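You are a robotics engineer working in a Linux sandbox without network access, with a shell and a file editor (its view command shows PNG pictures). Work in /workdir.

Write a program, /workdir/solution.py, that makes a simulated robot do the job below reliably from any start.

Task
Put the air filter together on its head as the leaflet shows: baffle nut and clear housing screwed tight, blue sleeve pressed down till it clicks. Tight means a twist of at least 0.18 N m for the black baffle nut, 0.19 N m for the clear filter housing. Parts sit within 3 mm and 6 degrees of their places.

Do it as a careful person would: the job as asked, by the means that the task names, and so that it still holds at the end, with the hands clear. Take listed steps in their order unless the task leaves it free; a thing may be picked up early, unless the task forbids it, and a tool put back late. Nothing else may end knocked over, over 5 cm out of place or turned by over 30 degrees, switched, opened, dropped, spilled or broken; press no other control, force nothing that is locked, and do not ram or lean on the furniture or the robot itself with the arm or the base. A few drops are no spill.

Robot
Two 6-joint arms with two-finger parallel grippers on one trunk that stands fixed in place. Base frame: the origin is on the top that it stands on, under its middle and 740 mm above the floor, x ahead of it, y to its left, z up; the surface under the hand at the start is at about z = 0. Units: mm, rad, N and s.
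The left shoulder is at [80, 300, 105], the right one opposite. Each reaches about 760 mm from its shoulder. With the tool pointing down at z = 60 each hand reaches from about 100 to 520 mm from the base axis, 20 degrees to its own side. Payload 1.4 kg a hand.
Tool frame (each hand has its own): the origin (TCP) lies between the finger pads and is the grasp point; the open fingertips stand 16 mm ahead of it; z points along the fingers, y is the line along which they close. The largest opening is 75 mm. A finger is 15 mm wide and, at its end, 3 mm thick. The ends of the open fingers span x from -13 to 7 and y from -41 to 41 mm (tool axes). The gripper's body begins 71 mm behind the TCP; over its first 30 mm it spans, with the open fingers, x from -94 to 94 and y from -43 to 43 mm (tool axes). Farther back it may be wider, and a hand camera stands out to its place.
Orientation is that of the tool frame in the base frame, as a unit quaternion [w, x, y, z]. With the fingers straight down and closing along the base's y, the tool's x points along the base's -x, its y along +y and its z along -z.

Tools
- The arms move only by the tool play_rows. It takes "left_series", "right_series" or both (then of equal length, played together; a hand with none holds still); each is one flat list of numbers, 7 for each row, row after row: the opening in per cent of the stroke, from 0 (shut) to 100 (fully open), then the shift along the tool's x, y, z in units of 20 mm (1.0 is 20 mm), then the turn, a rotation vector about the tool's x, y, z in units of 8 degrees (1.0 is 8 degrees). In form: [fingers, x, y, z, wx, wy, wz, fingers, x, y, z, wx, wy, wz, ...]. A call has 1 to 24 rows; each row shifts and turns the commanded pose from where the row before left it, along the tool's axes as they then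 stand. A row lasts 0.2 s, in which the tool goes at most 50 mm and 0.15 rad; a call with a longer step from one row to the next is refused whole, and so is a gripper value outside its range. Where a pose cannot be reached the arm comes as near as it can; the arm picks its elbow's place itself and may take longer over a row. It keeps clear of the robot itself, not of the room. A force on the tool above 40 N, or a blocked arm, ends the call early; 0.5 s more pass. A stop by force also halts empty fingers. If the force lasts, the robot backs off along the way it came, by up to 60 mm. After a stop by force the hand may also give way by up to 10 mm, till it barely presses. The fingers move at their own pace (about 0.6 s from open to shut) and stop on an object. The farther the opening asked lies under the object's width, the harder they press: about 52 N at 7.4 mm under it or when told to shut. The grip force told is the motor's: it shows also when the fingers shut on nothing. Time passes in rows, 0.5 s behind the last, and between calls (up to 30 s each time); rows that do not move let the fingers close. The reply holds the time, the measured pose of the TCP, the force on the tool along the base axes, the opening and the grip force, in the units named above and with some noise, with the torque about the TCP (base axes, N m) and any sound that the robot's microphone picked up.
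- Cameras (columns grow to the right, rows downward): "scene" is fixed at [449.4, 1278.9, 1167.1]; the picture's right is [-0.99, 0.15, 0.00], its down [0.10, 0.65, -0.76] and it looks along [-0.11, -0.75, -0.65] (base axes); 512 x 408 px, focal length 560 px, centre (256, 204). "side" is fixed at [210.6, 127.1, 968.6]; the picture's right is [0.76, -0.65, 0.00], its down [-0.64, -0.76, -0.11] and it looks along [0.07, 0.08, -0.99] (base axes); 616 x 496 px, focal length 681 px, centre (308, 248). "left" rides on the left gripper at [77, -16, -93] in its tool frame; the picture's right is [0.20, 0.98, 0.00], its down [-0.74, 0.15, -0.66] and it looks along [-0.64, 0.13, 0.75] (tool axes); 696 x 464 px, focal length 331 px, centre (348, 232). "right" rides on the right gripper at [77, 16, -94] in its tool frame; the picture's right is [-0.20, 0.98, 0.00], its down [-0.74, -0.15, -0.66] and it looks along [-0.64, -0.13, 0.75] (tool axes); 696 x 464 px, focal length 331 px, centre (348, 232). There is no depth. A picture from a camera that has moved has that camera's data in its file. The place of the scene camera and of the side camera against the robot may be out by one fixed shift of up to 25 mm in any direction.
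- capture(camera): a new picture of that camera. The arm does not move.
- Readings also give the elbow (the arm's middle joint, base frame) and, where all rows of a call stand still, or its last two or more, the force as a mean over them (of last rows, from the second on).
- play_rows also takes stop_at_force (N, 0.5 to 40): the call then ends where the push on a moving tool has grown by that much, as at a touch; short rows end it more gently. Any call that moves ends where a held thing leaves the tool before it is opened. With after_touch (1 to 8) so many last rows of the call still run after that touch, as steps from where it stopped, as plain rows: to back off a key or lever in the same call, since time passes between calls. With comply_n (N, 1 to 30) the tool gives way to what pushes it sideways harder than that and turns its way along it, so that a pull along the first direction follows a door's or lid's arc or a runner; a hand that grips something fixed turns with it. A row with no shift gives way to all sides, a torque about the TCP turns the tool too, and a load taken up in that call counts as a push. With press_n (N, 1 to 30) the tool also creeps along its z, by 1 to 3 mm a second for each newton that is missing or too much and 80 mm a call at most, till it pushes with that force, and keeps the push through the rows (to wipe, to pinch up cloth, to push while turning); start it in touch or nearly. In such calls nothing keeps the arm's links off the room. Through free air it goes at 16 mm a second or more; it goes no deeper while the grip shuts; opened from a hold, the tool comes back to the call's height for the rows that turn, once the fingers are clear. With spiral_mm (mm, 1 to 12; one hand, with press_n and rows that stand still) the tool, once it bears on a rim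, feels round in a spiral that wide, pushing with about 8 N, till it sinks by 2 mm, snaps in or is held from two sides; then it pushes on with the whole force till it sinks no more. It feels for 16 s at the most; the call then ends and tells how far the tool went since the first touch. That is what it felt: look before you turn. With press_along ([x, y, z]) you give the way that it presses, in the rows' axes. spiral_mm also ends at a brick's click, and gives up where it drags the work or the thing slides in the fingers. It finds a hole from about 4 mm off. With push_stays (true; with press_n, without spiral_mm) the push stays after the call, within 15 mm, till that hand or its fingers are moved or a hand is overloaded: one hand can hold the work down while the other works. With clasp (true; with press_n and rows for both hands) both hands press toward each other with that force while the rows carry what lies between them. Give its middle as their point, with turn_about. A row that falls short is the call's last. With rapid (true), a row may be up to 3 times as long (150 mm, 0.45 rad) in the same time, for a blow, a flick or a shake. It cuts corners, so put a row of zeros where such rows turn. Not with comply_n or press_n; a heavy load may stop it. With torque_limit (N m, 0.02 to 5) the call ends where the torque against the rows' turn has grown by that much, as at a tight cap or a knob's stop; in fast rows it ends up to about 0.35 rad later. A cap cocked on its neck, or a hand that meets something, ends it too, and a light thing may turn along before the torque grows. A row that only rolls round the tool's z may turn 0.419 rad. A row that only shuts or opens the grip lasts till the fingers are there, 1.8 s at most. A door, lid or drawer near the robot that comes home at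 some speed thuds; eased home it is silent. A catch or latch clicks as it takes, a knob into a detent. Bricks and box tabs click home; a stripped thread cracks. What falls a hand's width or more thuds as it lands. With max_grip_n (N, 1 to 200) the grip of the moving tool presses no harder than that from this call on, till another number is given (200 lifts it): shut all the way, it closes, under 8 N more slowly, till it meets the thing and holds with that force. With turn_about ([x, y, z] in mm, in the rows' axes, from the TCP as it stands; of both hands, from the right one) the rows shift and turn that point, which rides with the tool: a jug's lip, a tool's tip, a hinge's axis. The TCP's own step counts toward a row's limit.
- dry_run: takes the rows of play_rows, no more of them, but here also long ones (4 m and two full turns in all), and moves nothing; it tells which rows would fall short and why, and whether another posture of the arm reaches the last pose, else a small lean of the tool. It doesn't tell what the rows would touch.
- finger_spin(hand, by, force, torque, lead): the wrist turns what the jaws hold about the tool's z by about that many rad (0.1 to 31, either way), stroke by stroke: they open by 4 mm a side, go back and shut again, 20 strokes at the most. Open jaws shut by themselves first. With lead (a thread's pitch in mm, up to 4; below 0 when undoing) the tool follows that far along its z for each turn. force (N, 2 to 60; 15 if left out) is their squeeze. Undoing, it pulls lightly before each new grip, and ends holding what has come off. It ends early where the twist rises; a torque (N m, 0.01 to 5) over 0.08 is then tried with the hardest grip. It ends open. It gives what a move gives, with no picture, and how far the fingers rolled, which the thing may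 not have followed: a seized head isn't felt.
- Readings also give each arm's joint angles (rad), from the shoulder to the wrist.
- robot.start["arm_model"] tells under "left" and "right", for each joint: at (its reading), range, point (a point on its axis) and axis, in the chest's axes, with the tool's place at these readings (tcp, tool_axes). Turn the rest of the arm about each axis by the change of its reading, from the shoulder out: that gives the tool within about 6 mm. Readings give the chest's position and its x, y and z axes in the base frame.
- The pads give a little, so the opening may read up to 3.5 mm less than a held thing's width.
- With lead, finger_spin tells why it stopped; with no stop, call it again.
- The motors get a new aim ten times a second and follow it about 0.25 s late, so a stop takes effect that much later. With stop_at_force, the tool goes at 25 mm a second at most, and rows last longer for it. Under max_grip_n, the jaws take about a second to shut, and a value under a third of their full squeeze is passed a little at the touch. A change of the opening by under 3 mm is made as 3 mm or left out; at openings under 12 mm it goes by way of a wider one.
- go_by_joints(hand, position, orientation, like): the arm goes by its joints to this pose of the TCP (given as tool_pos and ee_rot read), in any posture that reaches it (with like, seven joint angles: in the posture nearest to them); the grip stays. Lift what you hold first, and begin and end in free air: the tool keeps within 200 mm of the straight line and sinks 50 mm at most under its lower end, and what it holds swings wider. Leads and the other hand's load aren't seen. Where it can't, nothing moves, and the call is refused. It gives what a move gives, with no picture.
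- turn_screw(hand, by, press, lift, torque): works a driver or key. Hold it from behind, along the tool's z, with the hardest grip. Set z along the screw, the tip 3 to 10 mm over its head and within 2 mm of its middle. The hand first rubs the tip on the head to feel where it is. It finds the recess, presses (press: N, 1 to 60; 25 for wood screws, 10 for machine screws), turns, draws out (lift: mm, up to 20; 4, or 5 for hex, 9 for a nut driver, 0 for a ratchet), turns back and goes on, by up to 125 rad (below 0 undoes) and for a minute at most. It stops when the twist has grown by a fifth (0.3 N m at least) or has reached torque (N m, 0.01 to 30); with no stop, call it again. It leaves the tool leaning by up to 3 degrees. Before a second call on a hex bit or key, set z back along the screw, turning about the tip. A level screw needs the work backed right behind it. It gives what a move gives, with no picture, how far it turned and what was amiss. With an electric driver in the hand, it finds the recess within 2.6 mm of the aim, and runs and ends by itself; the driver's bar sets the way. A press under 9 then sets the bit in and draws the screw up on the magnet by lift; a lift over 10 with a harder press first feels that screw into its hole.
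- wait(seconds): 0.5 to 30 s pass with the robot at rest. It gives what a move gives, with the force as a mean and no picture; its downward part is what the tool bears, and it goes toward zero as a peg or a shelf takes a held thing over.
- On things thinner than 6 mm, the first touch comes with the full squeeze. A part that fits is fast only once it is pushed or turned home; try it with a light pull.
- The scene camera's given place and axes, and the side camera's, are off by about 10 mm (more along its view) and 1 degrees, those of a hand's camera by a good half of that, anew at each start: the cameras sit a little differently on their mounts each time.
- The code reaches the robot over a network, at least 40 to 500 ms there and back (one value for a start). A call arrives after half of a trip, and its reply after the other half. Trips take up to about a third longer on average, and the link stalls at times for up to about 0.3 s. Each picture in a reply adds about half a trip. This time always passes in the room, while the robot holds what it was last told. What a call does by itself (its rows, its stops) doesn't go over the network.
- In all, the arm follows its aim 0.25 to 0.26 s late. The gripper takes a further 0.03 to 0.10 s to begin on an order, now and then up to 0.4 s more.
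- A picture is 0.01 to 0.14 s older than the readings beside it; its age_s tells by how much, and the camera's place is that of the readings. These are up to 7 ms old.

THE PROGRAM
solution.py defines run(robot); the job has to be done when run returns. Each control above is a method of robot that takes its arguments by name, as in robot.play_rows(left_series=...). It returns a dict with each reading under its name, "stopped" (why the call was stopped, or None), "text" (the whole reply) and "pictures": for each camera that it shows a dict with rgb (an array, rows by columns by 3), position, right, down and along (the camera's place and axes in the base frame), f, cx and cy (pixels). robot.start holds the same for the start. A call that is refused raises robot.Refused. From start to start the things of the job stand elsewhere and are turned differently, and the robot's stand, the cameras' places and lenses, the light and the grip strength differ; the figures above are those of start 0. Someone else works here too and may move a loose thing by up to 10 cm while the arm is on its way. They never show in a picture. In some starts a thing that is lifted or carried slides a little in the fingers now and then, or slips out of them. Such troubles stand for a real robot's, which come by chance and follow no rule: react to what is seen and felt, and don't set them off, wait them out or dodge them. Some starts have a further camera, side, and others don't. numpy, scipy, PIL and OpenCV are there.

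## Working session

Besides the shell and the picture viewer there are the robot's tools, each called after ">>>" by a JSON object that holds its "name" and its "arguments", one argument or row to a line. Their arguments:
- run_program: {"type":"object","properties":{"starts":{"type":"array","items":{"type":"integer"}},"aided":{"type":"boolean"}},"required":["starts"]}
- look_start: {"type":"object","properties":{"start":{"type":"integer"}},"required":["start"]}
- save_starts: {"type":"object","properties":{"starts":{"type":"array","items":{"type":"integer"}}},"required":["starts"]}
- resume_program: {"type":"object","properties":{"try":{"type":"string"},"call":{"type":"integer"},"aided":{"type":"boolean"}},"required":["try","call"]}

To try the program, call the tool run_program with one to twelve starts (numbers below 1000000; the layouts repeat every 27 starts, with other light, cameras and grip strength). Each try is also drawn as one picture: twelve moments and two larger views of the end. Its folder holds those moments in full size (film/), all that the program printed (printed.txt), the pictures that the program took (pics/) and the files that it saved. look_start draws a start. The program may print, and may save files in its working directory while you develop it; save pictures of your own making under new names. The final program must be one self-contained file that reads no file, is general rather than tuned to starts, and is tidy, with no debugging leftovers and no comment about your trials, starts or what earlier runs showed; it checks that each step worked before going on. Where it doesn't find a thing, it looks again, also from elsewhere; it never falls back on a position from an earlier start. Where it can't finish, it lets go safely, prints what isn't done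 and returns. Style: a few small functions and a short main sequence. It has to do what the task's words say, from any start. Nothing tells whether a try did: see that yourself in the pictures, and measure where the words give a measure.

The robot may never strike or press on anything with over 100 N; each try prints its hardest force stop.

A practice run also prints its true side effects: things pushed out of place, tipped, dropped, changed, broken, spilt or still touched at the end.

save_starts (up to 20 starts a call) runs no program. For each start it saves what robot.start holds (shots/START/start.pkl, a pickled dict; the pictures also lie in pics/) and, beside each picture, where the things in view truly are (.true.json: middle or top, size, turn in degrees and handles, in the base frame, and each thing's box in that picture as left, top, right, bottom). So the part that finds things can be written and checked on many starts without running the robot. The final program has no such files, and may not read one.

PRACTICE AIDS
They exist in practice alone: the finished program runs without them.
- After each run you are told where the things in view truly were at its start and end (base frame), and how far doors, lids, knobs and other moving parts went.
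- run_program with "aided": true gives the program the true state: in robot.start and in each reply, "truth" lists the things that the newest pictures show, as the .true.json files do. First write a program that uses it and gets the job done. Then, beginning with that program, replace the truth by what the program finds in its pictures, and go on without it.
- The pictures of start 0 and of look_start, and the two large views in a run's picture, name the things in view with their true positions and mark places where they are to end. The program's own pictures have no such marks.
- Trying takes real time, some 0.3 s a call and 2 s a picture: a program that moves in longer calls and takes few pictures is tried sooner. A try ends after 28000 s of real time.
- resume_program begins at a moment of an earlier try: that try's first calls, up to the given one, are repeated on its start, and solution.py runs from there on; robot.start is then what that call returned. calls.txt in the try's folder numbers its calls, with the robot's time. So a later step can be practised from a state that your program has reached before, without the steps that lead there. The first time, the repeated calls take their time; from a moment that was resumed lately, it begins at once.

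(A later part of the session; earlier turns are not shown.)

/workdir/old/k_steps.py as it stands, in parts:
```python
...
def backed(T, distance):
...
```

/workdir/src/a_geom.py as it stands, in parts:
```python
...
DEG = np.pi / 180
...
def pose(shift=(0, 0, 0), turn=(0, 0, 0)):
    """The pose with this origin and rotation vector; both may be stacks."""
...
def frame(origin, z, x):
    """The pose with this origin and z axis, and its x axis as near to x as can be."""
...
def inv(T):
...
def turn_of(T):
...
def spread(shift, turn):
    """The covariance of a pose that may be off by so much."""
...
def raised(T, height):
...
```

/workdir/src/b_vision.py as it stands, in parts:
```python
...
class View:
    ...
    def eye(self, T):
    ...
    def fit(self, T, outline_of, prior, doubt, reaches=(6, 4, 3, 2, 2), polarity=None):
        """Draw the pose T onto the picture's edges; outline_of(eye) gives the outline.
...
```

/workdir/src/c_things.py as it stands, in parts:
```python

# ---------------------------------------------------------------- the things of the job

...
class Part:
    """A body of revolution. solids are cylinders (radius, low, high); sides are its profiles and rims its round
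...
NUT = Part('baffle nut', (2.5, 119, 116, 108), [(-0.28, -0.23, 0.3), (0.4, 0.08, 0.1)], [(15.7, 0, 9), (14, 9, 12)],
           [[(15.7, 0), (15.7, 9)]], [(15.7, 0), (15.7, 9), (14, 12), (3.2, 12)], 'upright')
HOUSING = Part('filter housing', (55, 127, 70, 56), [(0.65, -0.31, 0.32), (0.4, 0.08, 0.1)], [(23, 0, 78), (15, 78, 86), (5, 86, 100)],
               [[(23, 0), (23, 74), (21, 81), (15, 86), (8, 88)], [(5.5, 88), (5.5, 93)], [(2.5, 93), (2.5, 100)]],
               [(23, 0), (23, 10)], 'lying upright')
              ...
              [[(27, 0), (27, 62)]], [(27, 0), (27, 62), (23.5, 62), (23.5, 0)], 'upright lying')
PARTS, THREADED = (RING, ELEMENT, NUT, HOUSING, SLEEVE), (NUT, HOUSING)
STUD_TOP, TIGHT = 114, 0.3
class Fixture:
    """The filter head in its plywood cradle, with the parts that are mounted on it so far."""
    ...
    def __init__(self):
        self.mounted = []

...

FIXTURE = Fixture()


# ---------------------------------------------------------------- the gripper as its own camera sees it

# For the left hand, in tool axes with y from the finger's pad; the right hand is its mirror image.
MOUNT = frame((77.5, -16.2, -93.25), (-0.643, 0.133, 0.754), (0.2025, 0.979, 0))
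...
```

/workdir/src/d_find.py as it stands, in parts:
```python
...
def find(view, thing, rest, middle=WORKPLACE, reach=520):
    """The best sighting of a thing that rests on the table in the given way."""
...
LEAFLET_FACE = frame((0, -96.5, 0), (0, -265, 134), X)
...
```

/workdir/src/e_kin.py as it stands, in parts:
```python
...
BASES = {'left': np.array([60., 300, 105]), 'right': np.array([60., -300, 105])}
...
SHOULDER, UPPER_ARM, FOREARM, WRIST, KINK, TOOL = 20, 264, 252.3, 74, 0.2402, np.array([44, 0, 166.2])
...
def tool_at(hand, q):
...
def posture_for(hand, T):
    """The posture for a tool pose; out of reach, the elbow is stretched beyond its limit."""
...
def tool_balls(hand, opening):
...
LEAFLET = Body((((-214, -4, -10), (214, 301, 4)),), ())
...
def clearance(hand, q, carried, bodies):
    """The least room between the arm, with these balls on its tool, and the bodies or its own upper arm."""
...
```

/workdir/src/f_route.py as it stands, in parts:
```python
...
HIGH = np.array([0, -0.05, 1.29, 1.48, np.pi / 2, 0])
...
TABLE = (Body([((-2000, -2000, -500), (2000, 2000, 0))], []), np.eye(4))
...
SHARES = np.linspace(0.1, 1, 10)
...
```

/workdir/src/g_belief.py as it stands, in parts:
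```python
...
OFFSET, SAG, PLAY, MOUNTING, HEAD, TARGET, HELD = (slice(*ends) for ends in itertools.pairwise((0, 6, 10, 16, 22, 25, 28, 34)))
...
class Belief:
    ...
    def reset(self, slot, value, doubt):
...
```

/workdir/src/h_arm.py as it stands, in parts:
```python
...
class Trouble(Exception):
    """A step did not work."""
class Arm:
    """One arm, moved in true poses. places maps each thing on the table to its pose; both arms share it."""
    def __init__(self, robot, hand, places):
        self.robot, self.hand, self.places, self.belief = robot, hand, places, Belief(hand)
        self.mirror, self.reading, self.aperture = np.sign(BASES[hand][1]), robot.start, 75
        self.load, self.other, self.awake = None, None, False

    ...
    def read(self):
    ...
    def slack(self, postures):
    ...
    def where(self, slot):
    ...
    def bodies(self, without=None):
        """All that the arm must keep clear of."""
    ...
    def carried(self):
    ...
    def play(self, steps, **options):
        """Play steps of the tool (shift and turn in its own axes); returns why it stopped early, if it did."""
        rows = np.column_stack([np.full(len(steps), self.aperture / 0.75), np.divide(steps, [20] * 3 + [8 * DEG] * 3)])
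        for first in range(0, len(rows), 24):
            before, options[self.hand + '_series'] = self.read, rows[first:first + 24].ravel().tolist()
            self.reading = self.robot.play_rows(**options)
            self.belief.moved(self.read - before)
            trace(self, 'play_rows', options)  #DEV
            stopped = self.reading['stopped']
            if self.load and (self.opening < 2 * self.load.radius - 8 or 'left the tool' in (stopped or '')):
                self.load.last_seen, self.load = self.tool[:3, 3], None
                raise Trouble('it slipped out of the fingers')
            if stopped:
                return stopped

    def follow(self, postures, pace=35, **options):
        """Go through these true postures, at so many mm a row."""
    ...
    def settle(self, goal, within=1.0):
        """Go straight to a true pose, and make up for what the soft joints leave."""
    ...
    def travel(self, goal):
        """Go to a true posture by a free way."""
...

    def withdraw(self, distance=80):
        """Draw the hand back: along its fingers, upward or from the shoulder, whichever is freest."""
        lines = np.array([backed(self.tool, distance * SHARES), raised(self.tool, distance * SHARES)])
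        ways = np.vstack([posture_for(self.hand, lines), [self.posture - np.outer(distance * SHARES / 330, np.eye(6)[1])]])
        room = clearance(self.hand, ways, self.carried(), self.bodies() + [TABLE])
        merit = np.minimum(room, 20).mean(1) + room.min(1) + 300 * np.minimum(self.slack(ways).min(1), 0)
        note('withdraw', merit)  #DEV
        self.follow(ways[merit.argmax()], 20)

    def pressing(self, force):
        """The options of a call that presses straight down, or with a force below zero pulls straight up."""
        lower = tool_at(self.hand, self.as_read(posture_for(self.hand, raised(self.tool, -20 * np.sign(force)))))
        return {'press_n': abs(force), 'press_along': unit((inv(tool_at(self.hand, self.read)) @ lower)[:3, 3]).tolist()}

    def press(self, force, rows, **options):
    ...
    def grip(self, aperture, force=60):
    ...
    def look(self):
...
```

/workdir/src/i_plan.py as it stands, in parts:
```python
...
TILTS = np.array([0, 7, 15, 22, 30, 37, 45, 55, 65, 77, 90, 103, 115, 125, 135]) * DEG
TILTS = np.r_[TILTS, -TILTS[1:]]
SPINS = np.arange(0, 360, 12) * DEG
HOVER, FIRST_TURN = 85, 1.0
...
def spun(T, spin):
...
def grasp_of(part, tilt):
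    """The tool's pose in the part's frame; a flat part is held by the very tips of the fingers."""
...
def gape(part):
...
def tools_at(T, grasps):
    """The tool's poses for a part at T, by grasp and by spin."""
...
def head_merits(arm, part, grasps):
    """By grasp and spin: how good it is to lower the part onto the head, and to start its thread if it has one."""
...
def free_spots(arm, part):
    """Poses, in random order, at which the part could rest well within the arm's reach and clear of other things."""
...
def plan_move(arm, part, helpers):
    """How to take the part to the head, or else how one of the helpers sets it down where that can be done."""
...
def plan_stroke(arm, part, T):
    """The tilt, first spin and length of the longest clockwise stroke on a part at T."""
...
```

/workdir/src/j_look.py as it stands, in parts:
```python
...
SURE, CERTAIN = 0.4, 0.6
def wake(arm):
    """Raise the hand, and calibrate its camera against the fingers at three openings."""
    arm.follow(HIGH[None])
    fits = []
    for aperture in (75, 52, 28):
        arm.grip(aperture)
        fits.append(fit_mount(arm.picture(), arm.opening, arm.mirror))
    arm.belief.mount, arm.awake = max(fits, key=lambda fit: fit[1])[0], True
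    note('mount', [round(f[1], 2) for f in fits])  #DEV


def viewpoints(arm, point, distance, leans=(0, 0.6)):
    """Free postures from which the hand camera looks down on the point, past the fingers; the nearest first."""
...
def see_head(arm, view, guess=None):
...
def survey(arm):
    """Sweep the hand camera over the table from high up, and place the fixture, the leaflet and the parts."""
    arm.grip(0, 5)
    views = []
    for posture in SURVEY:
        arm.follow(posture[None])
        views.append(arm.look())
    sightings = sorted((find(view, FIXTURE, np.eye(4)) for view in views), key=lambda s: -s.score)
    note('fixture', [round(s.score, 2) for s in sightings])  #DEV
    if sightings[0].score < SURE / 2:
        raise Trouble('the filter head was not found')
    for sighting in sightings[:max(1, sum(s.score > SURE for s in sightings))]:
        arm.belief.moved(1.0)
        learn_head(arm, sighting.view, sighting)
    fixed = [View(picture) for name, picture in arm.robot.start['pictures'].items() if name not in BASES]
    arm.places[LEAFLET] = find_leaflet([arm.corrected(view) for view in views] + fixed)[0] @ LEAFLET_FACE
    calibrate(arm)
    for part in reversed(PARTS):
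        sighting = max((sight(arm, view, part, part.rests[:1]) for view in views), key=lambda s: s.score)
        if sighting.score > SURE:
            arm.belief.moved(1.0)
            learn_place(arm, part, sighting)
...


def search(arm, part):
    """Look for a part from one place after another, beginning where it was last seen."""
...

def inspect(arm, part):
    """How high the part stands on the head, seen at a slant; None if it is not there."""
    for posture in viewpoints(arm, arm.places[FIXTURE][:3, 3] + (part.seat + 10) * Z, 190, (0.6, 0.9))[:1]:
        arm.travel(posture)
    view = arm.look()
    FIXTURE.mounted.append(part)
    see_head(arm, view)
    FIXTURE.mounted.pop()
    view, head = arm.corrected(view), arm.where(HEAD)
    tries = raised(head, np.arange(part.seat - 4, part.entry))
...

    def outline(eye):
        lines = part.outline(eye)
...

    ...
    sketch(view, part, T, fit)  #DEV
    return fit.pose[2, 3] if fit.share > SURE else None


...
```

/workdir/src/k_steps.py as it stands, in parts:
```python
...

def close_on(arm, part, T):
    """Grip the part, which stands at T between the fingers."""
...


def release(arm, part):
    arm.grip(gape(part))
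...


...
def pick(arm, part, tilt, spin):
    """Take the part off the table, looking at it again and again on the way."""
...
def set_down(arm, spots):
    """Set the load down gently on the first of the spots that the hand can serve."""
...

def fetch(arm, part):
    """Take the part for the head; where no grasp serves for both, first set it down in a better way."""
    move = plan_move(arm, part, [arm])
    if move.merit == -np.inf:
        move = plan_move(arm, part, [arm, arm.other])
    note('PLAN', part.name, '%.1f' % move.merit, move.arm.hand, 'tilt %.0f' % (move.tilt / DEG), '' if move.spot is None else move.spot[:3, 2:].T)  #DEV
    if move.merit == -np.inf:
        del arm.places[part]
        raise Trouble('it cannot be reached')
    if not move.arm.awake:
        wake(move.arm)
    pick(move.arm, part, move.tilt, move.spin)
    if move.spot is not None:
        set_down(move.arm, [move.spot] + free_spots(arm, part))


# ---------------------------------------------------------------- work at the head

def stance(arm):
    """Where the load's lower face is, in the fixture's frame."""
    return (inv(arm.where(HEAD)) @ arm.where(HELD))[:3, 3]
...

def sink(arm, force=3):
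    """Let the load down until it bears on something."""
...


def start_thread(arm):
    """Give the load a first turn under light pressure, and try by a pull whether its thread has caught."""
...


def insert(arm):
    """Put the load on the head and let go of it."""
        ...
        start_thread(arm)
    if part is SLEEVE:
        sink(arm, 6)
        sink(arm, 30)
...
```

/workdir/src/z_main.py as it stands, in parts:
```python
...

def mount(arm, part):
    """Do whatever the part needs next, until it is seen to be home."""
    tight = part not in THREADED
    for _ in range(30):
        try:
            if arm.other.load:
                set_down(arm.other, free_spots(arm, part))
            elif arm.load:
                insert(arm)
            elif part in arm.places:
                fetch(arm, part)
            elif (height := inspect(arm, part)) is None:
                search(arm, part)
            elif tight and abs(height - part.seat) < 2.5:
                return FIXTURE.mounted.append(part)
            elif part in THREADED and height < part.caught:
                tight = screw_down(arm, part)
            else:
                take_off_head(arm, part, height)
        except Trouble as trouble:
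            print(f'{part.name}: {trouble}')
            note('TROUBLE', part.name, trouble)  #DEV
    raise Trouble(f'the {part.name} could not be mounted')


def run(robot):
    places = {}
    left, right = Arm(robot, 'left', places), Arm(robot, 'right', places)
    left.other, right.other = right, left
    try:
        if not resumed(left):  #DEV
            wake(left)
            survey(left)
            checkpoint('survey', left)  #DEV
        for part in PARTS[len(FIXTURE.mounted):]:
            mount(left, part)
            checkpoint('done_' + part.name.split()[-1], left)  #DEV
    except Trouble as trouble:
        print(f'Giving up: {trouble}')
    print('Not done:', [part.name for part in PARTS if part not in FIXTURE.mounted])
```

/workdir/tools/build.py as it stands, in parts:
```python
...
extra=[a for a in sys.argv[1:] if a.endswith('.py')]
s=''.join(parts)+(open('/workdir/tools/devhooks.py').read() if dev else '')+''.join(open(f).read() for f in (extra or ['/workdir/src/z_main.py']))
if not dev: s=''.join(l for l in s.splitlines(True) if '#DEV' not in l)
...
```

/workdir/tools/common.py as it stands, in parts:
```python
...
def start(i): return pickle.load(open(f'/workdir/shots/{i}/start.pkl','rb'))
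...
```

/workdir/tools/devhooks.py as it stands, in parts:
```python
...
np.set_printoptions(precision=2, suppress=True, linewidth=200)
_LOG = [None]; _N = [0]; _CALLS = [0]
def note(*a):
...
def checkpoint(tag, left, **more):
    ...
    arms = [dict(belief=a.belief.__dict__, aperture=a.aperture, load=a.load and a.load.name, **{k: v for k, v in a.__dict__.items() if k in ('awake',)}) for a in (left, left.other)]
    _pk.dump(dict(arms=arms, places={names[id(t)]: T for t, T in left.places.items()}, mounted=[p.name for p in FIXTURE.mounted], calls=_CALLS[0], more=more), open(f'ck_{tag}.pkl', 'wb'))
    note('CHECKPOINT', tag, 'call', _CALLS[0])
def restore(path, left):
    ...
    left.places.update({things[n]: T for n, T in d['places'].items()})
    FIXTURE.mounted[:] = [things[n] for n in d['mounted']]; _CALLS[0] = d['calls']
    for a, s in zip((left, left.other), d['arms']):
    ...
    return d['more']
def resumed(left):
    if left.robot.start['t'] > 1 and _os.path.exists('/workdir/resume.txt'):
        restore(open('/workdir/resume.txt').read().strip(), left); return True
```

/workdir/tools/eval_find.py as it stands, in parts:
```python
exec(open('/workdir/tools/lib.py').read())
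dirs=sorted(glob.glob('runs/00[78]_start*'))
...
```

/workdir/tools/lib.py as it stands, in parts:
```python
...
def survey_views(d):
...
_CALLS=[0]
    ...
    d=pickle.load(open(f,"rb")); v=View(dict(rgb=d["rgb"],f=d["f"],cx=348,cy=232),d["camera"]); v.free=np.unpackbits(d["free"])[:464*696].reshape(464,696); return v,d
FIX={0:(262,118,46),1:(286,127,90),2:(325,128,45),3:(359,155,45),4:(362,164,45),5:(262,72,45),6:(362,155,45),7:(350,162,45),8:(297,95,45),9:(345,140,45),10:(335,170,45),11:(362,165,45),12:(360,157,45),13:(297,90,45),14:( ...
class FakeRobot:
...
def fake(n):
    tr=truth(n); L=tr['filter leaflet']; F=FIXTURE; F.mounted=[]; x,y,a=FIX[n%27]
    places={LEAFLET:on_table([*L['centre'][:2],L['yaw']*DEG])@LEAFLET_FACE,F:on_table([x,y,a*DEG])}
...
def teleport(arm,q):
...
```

View /workdir/view/s.png

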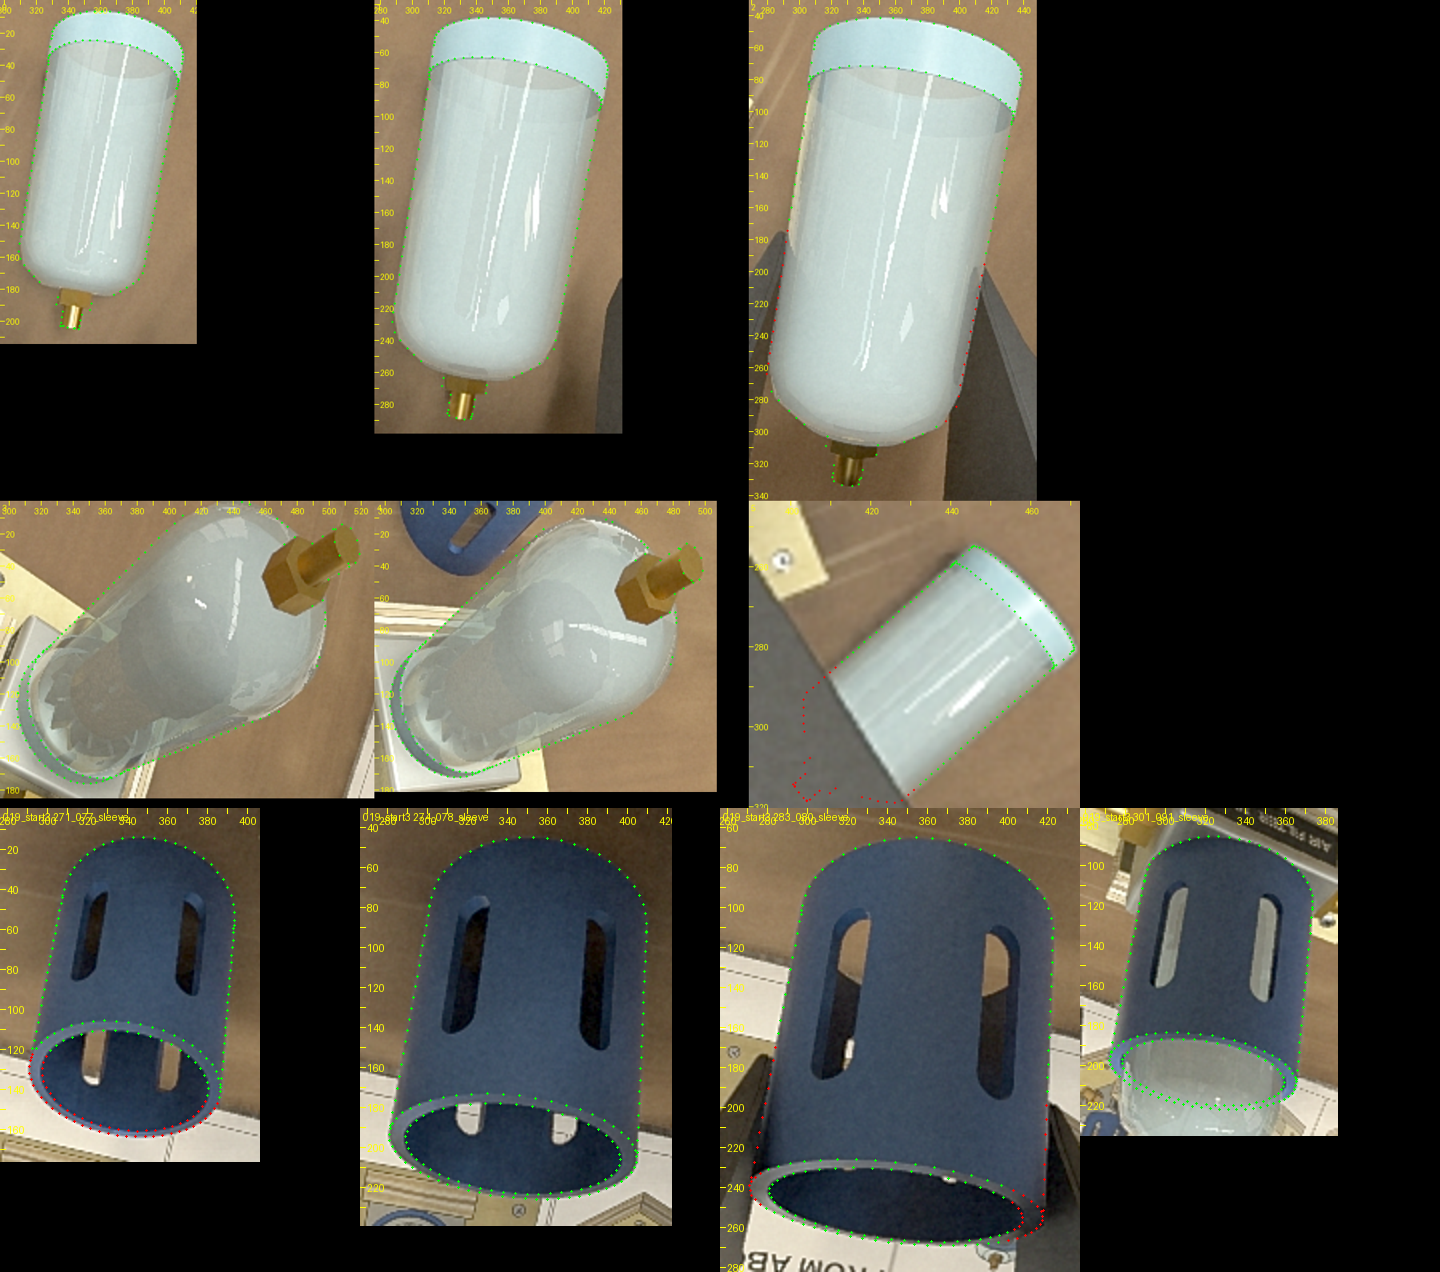

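```bash
cd /workdir; cat > tools/edit.py <<'E'
def sub(f,a,b,n=1):
    f='/workdir/'+f; s=open(f).read(); assert a in s,(f,a); open(f,'w').write(s.replace(a,b) if n==0 else s.replace(a,b,n))
def between(f,a,b,new):
    f='/workdir/'+f; s=open(f).read(); i=s.index(a); j=s.index(b,i+1) if b else len(s); open(f,'w').write(s[:i]+new+s[j:])
E
python3 - <<'E'
exec(open('/workdir/tools/edit.py').read())
between('src/c_things.py',"HOUSING = Part(","PARTS, THREADED","""HOUSING = Part('filter housing', (55, 127, 64, 56), [(0.65, -0.31, 0.32), (0.4, 0.08, 0.1)],
               [(23.4, 0, 77), (12, 77, 86), (5.5, 86, 93), (3.1, 93, 100)],
               [[(23.4, 0), (23.4, 77), (19.5, 81.5), (13, 86)], [(6.3, 88), (6.3, 93.4)], [(3.1, 93.4), (3.1, 100)]],
               [(23.5, 0), (23.5, 8.8), (3.1, 100)], 'lying upright')
SLEEVE = Part('guard sleeve', (50, 163, 66, 56), [(-0.15, -0.5, 0.7), (0.9, 0.2, 0.22)], [(27.3, 0, 62)],
              [[(27.3, 0), (27.3, 62)]], [(27.3, 0), (27.3, 62), (23.9, 62), (23.9, 0)], 'upright lying')
""")
sub('src/c_things.py',"        self.mounted = []","        self.mounted = ()")
sub('src/h_arm.py',"self.load, self.other, self.awake = None, None, False","self.load, self.other, self.awake, self.sounds = None, None, False, ''")
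sub('src/h_arm.py',"            stopped = self.reading['stopped']\n","            stopped = self.reading['stopped']\n            self.sounds += str(self.reading.get('heard', ''))\n")
between('src/h_arm.py',"    def withdraw(","    def pressing(",'''    def way_out(self, posture):
        """The freest short way from a posture: back along the fingers, upward, or up from the shoulder."""
        tool = tool_at(self.hand, posture)
        lines = posture_for(self.hand, np.array([backed(tool, 80 * SHARES), raised(tool, 80 * SHARES)]))
        ways = np.vstack([lines, [posture - np.outer(0.25 * SHARES, np.eye(6)[1])]])
        room = clearance(self.hand, ways, self.carried(), self.bodies() + [TABLE])
        merit = np.minimum(room, 20).mean(1) + room.min(1) + 300 * np.minimum(self.slack(ways).min(1), 0)
        note('way out', merit, room.min(1))  #DEV
        return ways[merit.argmax()]

    def withdraw(self):
        self.follow(self.way_out(self.posture), 20)

''')
sub('src/j_look.py',"    arm.follow(HIGH[None])\n","    arm.travel(HIGH)\n")
between('src/j_look.py',"def inspect(","    view, head =",'''def inspect(arm, part):
    """How high the part stands on the head, seen at a slant; None if it is not there."""
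    on_head(part, True)
    for posture in viewpoints(arm, arm.places[FIXTURE][:3, 3] + (part.seat + part.height / 2) * Z, 200, (0.6, 0.9))[:1]:
        arm.travel(posture)
    view = arm.look()
    see_head(arm, view)
    on_head(part, False)
''')
sub('src/j_look.py',"    return fit.pose[2, 3] if fit.share > SURE else None","    on_head(part, fit.share > SURE)\n    return fit.pose[2, 3] if fit.share > SURE else None")
sub('src/c_things.py',"FIXTURE = Fixture()\n","FIXTURE = Fixture()\n\n\ndef on_head(part, is_there):\n    FIXTURE.mounted = PARTS[:PARTS.index(part) + bool(is_there)]\n")
between('src/k_steps.py',"def close_on(","def release(",'''def clasp(arm, part, force):
    arm.grip(0, force)
    if abs(arm.opening - 2 * part.radius) > 6:
        release(arm, part)
        raise Trouble('the fingers missed it')


def take(arm, part, T):
    """Grip the part, which stands at T between the fingers, as the arm's load."""
    clasp(arm, part, 45)
    held = inv(arm.tool) @ T
    arm.belief.grasp = frame(held[:3, 3] * [1, 0, 1], held[:3, 2] * [1, 0, 1], held[:3, 0] * [1, 0, 1])
    arm.belief.reset(HELD, 0, spread((1.2, 0.6, 1.2), np.array([0.7, 1.5, 0.01]) * DEG))
    arm.load = part


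''')
sub('src/k_steps.py',"close_on(arm","take(arm",0)
between('src/k_steps.py',"def fetch(","# ------",'''def fetch(arm, part):
    """Take the part for the head; where no grasp serves for both, first set it down in a better way."""
    move = plan_move(arm, part, [arm])
    if move.merit == -np.inf:
        if not arm.other.awake:
            wake(arm.other)
        arm.travel(HIGH)
        move = plan_move(arm, part, [arm, arm.other])
    note('PLAN', part.name, '%.1f' % move.merit, move.arm.hand, 'tilt %.0f' % (move.tilt / DEG), '' if move.spot is None else move.spot[:3, 2:].T)  #DEV
    if move.merit == -np.inf:
        del arm.places[part]
        raise Trouble('it cannot be reached')
    pick(move.arm, part, move.tilt, move.spin)
    if move.spot is not None:
        set_down(move.arm, [move.spot] + free_spots(arm, part))
    if move.arm is not arm:
        move.arm.travel(HIGH)


''')
between('src/k_steps.py',"def sink(","def start_thread(",'''def sink(arm):
    """Let the load down until it is home or bears on something."""
    before = np.inf
    while arm.load.seat + 1.5 < stance(arm)[2] < before - 1.5:
        before = stance(arm)[2]
        arm.press(4, min(24, 2 + int((before - arm.load.seat) / 2.5)))


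''')
between('src/k_steps.py',"    if part is SLEEVE:\n        sink(arm, 6)",None,'''    on_head(part, True)
    release(arm, part)


def reach_onto_head(arm, part, height):
    """Bring the open fingers round a part on the head; returns the tool's poses along its longest clockwise stroke."""
    tilt, first, length = plan_stroke(arm, part, raised(arm.where(HEAD), height))
    note('STROKE', tilt / DEG, length / DEG)  #DEV
    if length < 0.5:
        raise Trouble('there is no room to grip it')
    stroke = spun(pose(height * Z), first - length * np.linspace(0, 1, 21)) @ grasp_of(part, tilt)
    if part is SLEEVE:
        stroke = stroke[10:]
    arm.grip(gape(part))
    way_in = arm.way_out(posture_for(arm.hand, arm.where(HEAD) @ stroke[0]))[::-1]
    arm.travel(way_in[0])
    arm.follow(way_in, 20)
    arm.settle(arm.where(HEAD) @ stroke[0], 2)
    see_head(arm, arm.look())
    arm.settle(arm.where(HEAD) @ stroke[0], 1.5)
    return arm.where(HEAD) @ stroke


def take_off_head(arm, part, height):
    """Take hold of a part that sits badly on the head."""
    grasp = reach_onto_head(arm, part, height)[0]
    take(arm, part, frame(arm.where(HEAD)[:3, 3] + height * Z, Z, np.cross(grasp[:3, 1], Z)))
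    on_head(part, False)


def turn_once(arm, part, stroke, force, pace, torque):
    """Grip, turn along the stroke and go back open. Tells whether the torque stopped the turn."""
    clasp(arm, part, force)
    stopped = arm.follow(posture_for(arm.hand, stroke[1:]), pace, torque_limit=torque)
    arm.grip(gape(part))
    reached = np.argmin(np.linalg.norm(turn_of(inv(stroke) @ arm.tool), axis=1))
    arm.follow(posture_for(arm.hand, stroke[reached::-1]), 42)
    arm.settle(stroke[0], 2)
    return 'torque' in (stopped or '')


def screw_tight(arm, part):
    """Run the part down its thread in quick strokes and tighten it in a slow one. Tells whether it is tight."""
    stroke = reach_onto_head(arm, part, part.seat + 1)
    checkpoint('stroke_' + part.name.split()[-1], arm, stroke=stroke)  #DEV
    tight = any(turn_once(arm, part, stroke, 25, 35, 0.12) and turn_once(arm, part, stroke, 60, 12, TIGHT) for _ in range(20))
    arm.withdraw()
    return tight


def press_home(arm, part):
    """Press the part down, harder and harder, until it is heard to click. Tells whether it was."""
    def clicked():
        return 'snap' in arm.sounds or 'click' in arm.sounds

    if not clicked():
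        reach_onto_head(arm, part, part.seat + 1)
        clasp(arm, part, 60)
        for force in (10, 15, 20, 25, 30):
            if not clicked():
                arm.press(force, 4)
        arm.press(1, 6)
        release(arm, part)
    return clicked()
''')
between('src/z_main.py',"def mount(",None,'''def mount(arm, part):
    """Do whatever the part needs next, until it is fast and seen to be home."""
    fasten = {NUT: screw_tight, HOUSING: screw_tight, SLEEVE: press_home}.get(part)
    fast, arm.sounds = fasten is None, ''
    for _ in range(30):
        try:
            if arm.other.load:
                set_down(arm.other, free_spots(arm, part))
            elif arm.load:
                insert(arm)
            elif part in arm.places:
                fetch(arm, part)
            elif (height := inspect(arm, part)) is None:
                search(arm, part)
            elif fast and abs(height - part.seat) < 3:
                return
            elif fasten and height < part.caught:
                fast = fasten(arm, part)
            else:
                take_off_head(arm, part, height)
        except (Trouble, arm.robot.Refused) as trouble:
            print(f'{part.name}: {trouble}')
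            note('TROUBLE', part.name, trouble)  #DEV
    raise Trouble(f'the {part.name} could not be mounted')


def clear_away(arm):
    """Set down what the hand still holds, and raise it."""
    try:
        if arm.load:
            set_down(arm, free_spots(arm, arm.load))
        if arm.awake:
            arm.travel(HIGH)
    except (Trouble, arm.robot.Refused) as trouble:
        print(f'The {arm.hand} hand stays where it is: {trouble}')


def run(robot):
    places, to_do = {}, list(PARTS)
    left, right = Arm(robot, 'left', places), Arm(robot, 'right', places)
    left.other, right.other = right, left
    try:
        if not resumed(left, to_do):  #DEV
            wake(left)
            survey(left)
            checkpoint('survey', left)  #DEV
        while to_do:
            _NOW[0] = PARTS.index(to_do[0])  #DEV
            mount(left, to_do[0])
            to_do.pop(0)
            _NOW[0] += 1; checkpoint('done_' + PARTS[_NOW[0] - 1].name.split()[-1], left)  #DEV
    except (Trouble, robot.Refused) as trouble:
        print(f'Giving up, as {trouble}. Not done:', ', '.join(part.name for part in to_do))
    clear_away(right)
    clear_away(left)
''')
sub('tools/devhooks.py',"FIXTURE.mounted[:] = [things[n] for n in d['mounted']]","_NOW[0] = d.get('now', len(d['mounted'])); FIXTURE.mounted = tuple(things[n] for n in d['mounted'])")
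sub('tools/devhooks.py',"calls=_CALLS[0],","calls=_CALLS[0], now=_NOW[0],")
sub('tools/devhooks.py',"_LOG = [None];","_NOW = [0]; _LOG = [None];")
sub('tools/devhooks.py',"def resumed(left):","def resumed(left, to_do):")
sub('tools/devhooks.py',".strip(), left); return True",".strip(), left); del to_do[:_NOW[0]]; return True")
sub('src/j_look.py',"note('fixture', [round(s.score, 2) for s in sightings])","note('fixture', np.array([s.score for s in sightings]))")
sub('src/j_look.py',"note('mount', [round(f[1], 2) for f in fits])","note('mount', np.array([f[1] for f in fits]))")
sub('tools/lib.py',"F.mounted=[]","F.mounted=()")
E
python3 tools/build.py
cat > /tmp/t1.py <<'E'
exec(open('/workdir/tools/lib.py').read())
import time
for n in (eval(sys.argv[1])):
    a,b,F=fake(n); teleport(a,HIGH); line=f'{n:2d}'; t0=time.time()
    for part in PARTS:
        m=plan_move(a,part,[a]); tag=''
        if m.merit==-np.inf: teleport(b,HIGH); m=plan_move(a,part,[a,b]); tag='R'+m.arm.hand[0]
        line+=f' | {m.merit:5.1f} {m.tilt/DEG:4.0f} '+tag+('via'+('L' if m.spot[2,2]==0 else 'U') if m.spot is not None else '    ')
        del a.places[part]; on_head(part,True)
        if part in PARTS[2:]:
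            t,s,l=plan_stroke(a,part,raised(a.places[F],part.seat+1)); line+=f' ({t/DEG:.0f},{l/DEG:.0f})'
    print(line,'%.0fs'%(time.time()-t0),flush=True)
E
python3 /tmp/t1.py "range(0,27,2)" > /tmp/o1 & python3 /tmp/t1.py "range(1,27,2)" > /tmp/o2; wait; cat /tmp/o1 /tmp/o2 | sort -n; python3 tools/sheet.py view/s.png 2 1 shots/10/pics/000_scene.png shots/26/pics/000_scene.png
```

```text
1402 lines
 0 |  -3.2    7      |  -2.6    7      |  -2.5    7      (-7,252) |  -6.3   90 viaL (-7,240) |  -3.9   22      (-7,240) 0s
 1 |  -3.2    7      |  -2.6    7      |  -2.5    7      (-7,252) |  -8.4  103 viaL (-7,240) |  -2.7   30      (-7,240) 1s
 2 |  -3.3    7      |  -2.6    7      |  -2.5    7      (0,228) |  -3.3   65      (0,228) |  -2.8   37      (-7,252) 0s
 3 |  -3.5   22      |  -2.6   15      |  -2.6    7      (0,240) |  -3.3   55      (0,240) |  -2.7   30      (0,240) 0s
 4 |  -3.3    7      |  -2.5   15      |  -2.7   22      (0,228) |  -8.9   77 viaL (0,228) |  -2.7   30      (0,228) 0s
 5 |  -3.7   15      |  -3.2    7      |  -3.7   22      (0,240) |  -4.6   65      (0,240) |  -2.7   30      (0,240) 0s
 6 |  -3.6    7      |  -2.5   15      |  -2.6   15      (0,240) |  -8.9   77      (0,240) |  -2.7   30      (0,240) 0s
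 7 |  -3.3    7      |  -2.5   15      |  -2.6   15      (0,240) |  -4.3   77      (0,240) |  -2.7   30      (0,240) 0s
 8 |  -3.3    7      |  -2.5   15      |  -2.6    7      (0,240) |  -5.1  -45 viaU (0,240) |  -2.7   30      (0,240) 0s
 9 |  -3.3    7      |  -2.6   15      |  -2.6   15      (0,240) |  -3.9   77      (0,240) |  -2.7   30      (0,240) 0s
10 |  -3.2    7      |  -2.5    7      |  -2.7    7      (0,240) |  -inf    0 Rl     (0,240) |  -2.7   30      (0,240) 0s
11 |  -3.3   15      |  -2.9    7      |  -2.7   22      (0,228) |  -5.0  -45 viaU (0,228) |  -2.7   30      (0,228) 0s
12 |  -3.3   15      |  -2.5   15      |  -2.6   15      (0,240) |  -9.8  115 viaL (0,240) |  -2.7   30      (0,240) 1s
13 |  -3.3   15      |  -2.5   15      |  -2.6    7      (0,240) |  -4.1   77      (0,240) |  -2.7   30      (0,240) 0s
14 |  -3.3    7      |  -2.6   15      |  -2.6    7      (0,228) |  -3.9   65      (0,228) |  -2.7   30      (0,228) 0s
15 |  -3.2    7      |  -2.5    7      |  -3.7   15      (0,240) |  -2.9   55      (-7,240) |  -2.7   30      (-7,240) 0s
16 |  -3.3   15      |  -2.6   15      |  -2.6   15      (0,228) |  -4.3   77      (0,228) |  -2.7   30      (0,228) 0s
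17 |  -3.6   15      |  -2.5    7      |  -2.5    7      (0,240) |  -4.1   55      (0,240) |  -2.7   30      (0,240) 0s
18 |  -3.3    7      |  -2.5   15      |  -2.6   15      (0,240) |  -5.1  -45 viaU (0,240) |  -2.8   22      (0,240) 0s
19 |  -3.6   30      |  -2.5   15      |  -2.6   15      (0,240) |  -8.0  103 viaL (0,228) |  -2.7   30      (0,228) 0s
20 |  -3.3    7      |  -2.6   15      |  -2.6   15      (0,240) |  -7.6  103 viaL (0,240) |  -2.8   45      (0,240) 0s
21 |  -3.3    7      |  -2.5    7      |  -2.5    7      (-7,252) |  -5.1  -45 viaU (-7,252) |  -2.7   30      (-7,252) 1s
22 |  -3.3    7      |  -2.5   15      |  -2.7   15      (0,228) |  -3.9   65      (0,228) |  -2.7   30      (-7,240) 0s
23 |  -3.2    7      |  -2.5    7      |  -2.5    7      (0,240) |  -7.5   65      (-7,240) |  -3.1   22      (-7,240) 0s
24 |  -3.3    7      |  -2.5   15      |  -2.7   22      (0,228) |  -8.0  115 viaL (0,228) |  -2.7   30      (0,228) 1s
25 |  -3.3    7      |  -2.5   15      |  -2.6   15      (0,228) |  -5.1  -45 viaU (0,228) |  -2.7   30      (0,228) 0s
26 |  -3.5   22      |  -2.7   22      |  -inf    0 Rl     (37,144) |  -4.1   77      (22,144) |  -2.8   37      (30,156) 0s
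```

View /workdir/view/s.png

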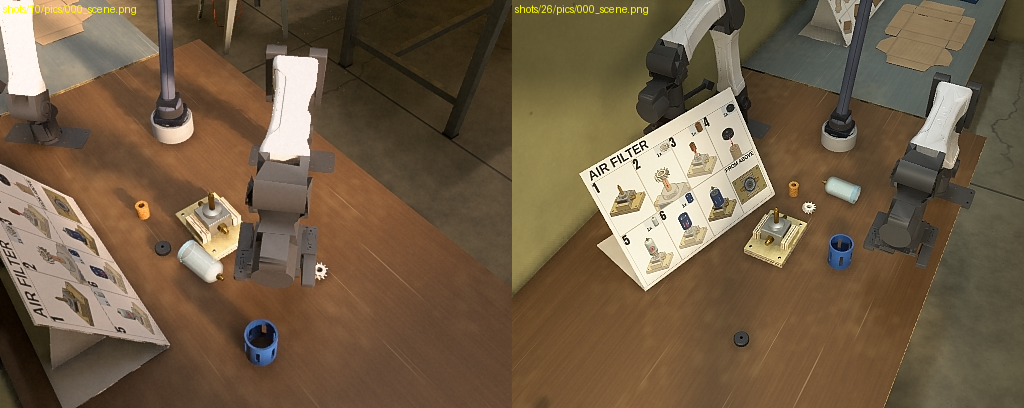

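```bash
cd /workdir; cat > /tmp/t2.py <<'E'
exec(open('/workdir/tools/lib.py').read())
for n,part in ((26,NUT),(10,HOUSING)):
    a,b,F=fake(n); teleport(a,HIGH); teleport(b,HIGH)
    for p in PARTS[:PARTS.index(part)]: del a.places[p]; on_head(p,True)
    print(n,a.places[part][:3,3],a.places[part][:3,2],'leaflet',(a.places[LEAFLET]@inv(LEAFLET_FACE))[:3,3])
    g=grasp_of(part,TILTS); ways=backed(tools_at(a.places[part],g)[:,:,None],np.array([0,30,HOVER]))
    q,own=posture_for('left',ways),tool_balls('left',gape(part)); ease=a.slack(q).min(-1)
    h=ways[...,2,:3]@own[:,:3].T+ways[...,2,3:]-own[:,3]; above=(h+np.where(own[:,2]>-20,20,0)).min((-1,-2)); hm=h.min((-1,-2))
    room=clearance('left',q,own,a.bodies(part)).min(-1); hd=head_merits(a,part,g).max(1)
    for k,t in enumerate(TILTS):
        s=np.argmax(np.minimum(ease[k]*100,np.minimum(hm[k]*10,above[k])))
        if ease[k,s]>-0.05 and hm[k,s]>-4: print(' tilt %4.0f spin %3.0f ease %.2f hm %.1f above %.1f room %.1f head %.1f'%(t/DEG,SPINS[s]/DEG,ease[k,s],hm[k,s],above[k,s],room[k,s],hd[k]),q[k,s,0])
E
python3 /tmp/t2.py; grep -l . runs/007_start107/* >/dev/null 2>&1; python3 - <<'E'
exec(open('/workdir/tools/lib.py').read())
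for d in ('runs/008_start118','runs/007_start107'):
    views,_=survey_views(d)
    for v in views[:5]:
        s=find(v,FIXTURE,np.eye(4))
        if s.score>0.2: print(d,round(s.score,2),s.pose[:3,3],np.arctan2(s.pose[1,0],s.pose[0,0])/DEG)
E
```

```text
26 [692.  67.   0.] [0. 0. 1.] leaflet [ 453. -215.   -0.]
10 [365.04 118.55  23.4 ] [0.56 0.83 0.  ] leaflet [470. -84.  -0.]
 tilt   55 spin 336 ease 0.27 hm 2.1 above 8.0 room -10.3 head -1.1 [-0.01  0.55  1.78  0.88  0.85  0.81]
 tilt   65 spin 348 ease 0.21 hm 8.2 above 26.3 room -9.8 head -1.1 [0.07 0.51 1.72 0.97 1.09 0.99]
 tilt   77 spin 348 ease 0.35 hm 8.2 above 28.2 room -9.8 head -1.3 [0.14 0.38 1.83 0.85 1.28 1.11]
 tilt   90 spin 348 ease 0.44 hm 8.5 above 28.5 room -9.5 head -inf [0.24 0.27 1.92 0.76 1.5  1.22]
 tilt  103 spin 348 ease 0.47 hm 7.3 above 27.3 room -17.3 head -inf [0.35 0.2  1.99 0.7  1.74 1.33]
 tilt  115 spin 348 ease 0.48 hm 6.6 above 26.6 room -21.3 head -inf [0.47 0.18 2.02 0.67 1.98 1.44]
 tilt  125 spin 348 ease 0.34 hm 6.2 above 26.2 room -20.7 head -inf [0.56 0.2  2.04 0.67 2.17 1.53]
 tilt  135 spin 348 ease 0.14 hm 6.1 above 22.4 room -22.1 head -inf [0.65 0.25 2.03 0.71 2.37 1.65]
 tilt  -65 spin 168 ease -0.01 hm 6.6 above 26.6 room -13.0 head -inf [ 0.26  0.29  1.87  0.93  1.09 -1.94]
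 tilt  -77 spin 168 ease 0.19 hm 7.3 above 27.3 room -18.4 head -inf [ 0.37  0.22  1.95  0.81  1.3  -1.8 ]
 tilt  -90 spin 168 ease 0.38 hm 8.5 above 28.5 room -18.3 head -inf [ 0.49  0.2   2.01  0.72  1.55 -1.67]
 tilt -103 spin 168 ease 0.49 hm 8.2 above 28.2 room -19.4 head -inf [ 0.61  0.23  2.04  0.67  1.8  -1.55]
 tilt -115 spin 168 ease 0.48 hm 8.2 above 26.3 room -21.3 head -inf [ 0.71  0.29  2.03  0.66  2.03 -1.45]
 tilt -125 spin 180 ease 0.22 hm 15.3 above 26.0 room -18.2 head -inf [ 0.76  0.5   1.81  0.94  2.17 -1.37]
 tilt -135 spin 180 ease 0.17 hm 9.9 above 9.9 room -19.1 head -inf [ 0.81  0.59  1.79  0.97  2.33 -1.27]
runs/008_start118 0.79 [311.48 206.37 -14.12] 43.95309589332912
runs/008_start118 0.79 [266.57 175.53 -12.11] 45.15175103492906
runs/008_start118 0.74 [279.74 166.54 -11.58] 45.52194669918693
runs/007_start107 0.32 [413.62  19.77 -11.01] -1.3011599195715455
runs/007_start107 0.25 [431.64  27.78   7.86] -0.5847978154614529
runs/007_start107 0.26 [ 606.69 -207.42   -0.36] 163.5584378711687
runs/007_start107 0.26 [421.52   3.78   5.39] -1.6488591238603592
```

```bash
cd /workdir; sed -i 's/10:(335,170,45)/10:(280,175,45)/' tools/lib.py; python3 /tmp/t1.py "[10]"; cat > /tmp/t2.py <<'E'
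exec(open('/workdir/tools/lib.py').read())
a,b,F=fake(26); part=NUT
g=grasp_of(part,TILTS); ways=backed(tools_at(a.places[part],g)[:,:,None],np.array([0,30,HOVER]))
q,own=posture_for('left',ways),tool_balls('left',gape(part)); ease=a.slack(q).min(-1)
h=ways[...,2,:3]@own[:,:3].T+ways[...,2,3:]-own[:,3]; hm=h.min((-1,-2))
for k,t in enumerate(TILTS):
    if abs(t)<1.2:
        w=ways[k,:,0]; W=w[:,:3,3]-w[:,:3,:3]@TOOL-BASES['left']; s=np.argmin(np.hypot(W[:,0],W[:,1]))
        print('tilt %4.0f ease %.2f hm %.1f'%(t/DEG,ease[k,s],hm[k,s]),own[h[k,s,0].argmin()],q[k,s,0],np.linalg.norm(tool_at('left',q[k,s,0])[:3,3]-w[s,:3,3]).round())
E
python3 /tmp/t2.py; python3 -c "
import pickle
s=pickle.load(open('/workdir/shots/26/start.pkl','rb'))
print({k:v for k,v in s.items() if 'pos' in k or 'chest' in k}); print(s['arm_model']['left'])"
```

```text
10 |  -3.2    7      |  -2.5    7      |  -2.6    7      (0,240) |  -5.5   65      (0,240) |  -2.7   30      (0,240) 0s
tilt    0 ease -1.01 hm 2.5 [-3.  26.2 14.   2. ] [0.35 1.32 0.24 1.58 1.57 3.07] 111.0
tilt    7 ease -1.02 hm 2.1 [ 5.  26.2 14.   2. ] [0.35 1.33 0.24 1.69 1.58 3.07] 142.0
tilt   15 ease -0.06 hm 1.7 [ 5.  26.2 14.   2. ] [ 0.35  1.33  0.24  1.31  1.55 -0.06] 135.0
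tilt   22 ease -0.06 hm 1.6 [ 5.  26.2 14.   2. ] [ 0.35  1.32  0.24  1.2   1.55 -0.06] 104.0
tilt   30 ease -0.06 hm 1.5 [ 5.  26.2 14.   2. ] [ 0.35  1.32  0.24  1.06  1.54 -0.06] 68.0
tilt   37 ease -0.06 hm 1.5 [ 5.  26.2 14.   2. ] [ 0.35  1.33  0.24  0.93  1.53 -0.06] 37.0
tilt   45 ease -0.06 hm 1.6 [ 5.  26.2 14.   2. ] [ 0.34  1.35  0.24  0.77  1.52 -0.05] 3.0
tilt   55 ease 0.19 hm -17.4 [  88.  -18. -106.   22.] [ 0.34  1.02  1.    0.16  1.51 -0.05] 0.0
tilt   65 ease 0.30 hm -42.7 [  88.  -18. -106.   22.] [ 0.34  0.94  1.3  -0.23  1.5  -0.04] 0.0
tilt   -7 ease -1.01 hm 2.1 [-3.  26.2 14.   2. ] [0.35 1.32 0.24 1.46 1.56 3.07] 80.0
tilt  -15 ease -1.01 hm 1.7 [-3.  26.2 14.   2. ] [0.34 1.33 0.24 1.31 1.55 3.07] 45.0
tilt  -22 ease -1.01 hm 1.6 [-3.  26.2 14.   2. ] [0.34 1.35 0.24 1.17 1.54 3.07] 15.0
tilt  -30 ease -1.01 hm 1.5 [-3.  26.2 14.   2. ] [0.34 1.12 0.76 0.74 1.53 3.07] 0.0
tilt  -37 ease -1.02 hm 1.5 [-3.  26.2 14.   2. ] [0.34 1.   1.07 0.43 1.52 3.07] 0.0
tilt  -45 ease -1.02 hm -4.3 [-74.   36.7 -60.   10. ] [0.33 0.95 1.29 0.12 1.51 3.08] 0.0
tilt  -55 ease -1.03 hm -22.0 [-74.   36.7 -60.   10. ] [ 0.33  0.94  1.48 -0.23  1.5   3.09] 0.0
tilt  -65 ease -1.04 hm -39.8 [-79. -29. -86.  17.] [ 0.33  1.    1.57 -0.56  1.49  3.1 ] 0.0
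{'left_tool_pos': [398.8, 297.2, 131.4], 'right_tool_pos': [307.1, -298.0, 130.5], 'chest position': [-0.0, -0.2, 105.0], 'chest axes': [[1.0, 0.0, 0.0], [0.0, 1.0, 0.0], [0.0, 0.0, 1.0]]}
{'at': [0.00489, 0.43406, 0.0, 1.26851, 1.43518, 1.56643, 0.00838], 'range': [[-2.58309, 3.01942], [-1.53589, 2.05949], [0.0, 0.0], [0.03491, 3.05433], [-1.53589, 1.53589], [0.03491, 3.10669], [-2.05949, 2.05949]], 'point': [[60.0, 300.0, -40.9], [80.0, 299.9, 0.0], [80.0, 299.9, 0.0], [191.0, 299.3, 239.5], [441.8, 298.1, 266.8], [481.6, 298.0, 193.0], [442.2, 298.0, 157.5]], 'axis': [[0.0, 0.0, -1.0], [0.0048, 1.0, 0.0], [0.0, 0.0, 0.0], [0.0048, 1.0, 0.0], [0.0048, 1.0, 0.0], [1.0, -0.0048, 0.0038], [-0.0037, 0.0044, 1.0]], 'slides': [False, False, False, False, False, False, False], 'tcp': [398.7, 297.3, 26.4], 'tool_axes': [[-1.0, -0.0035, -0.0037], [-0.0035, 1.0, -0.0044], [0.0037, -0.0044, -1.0]]}
```

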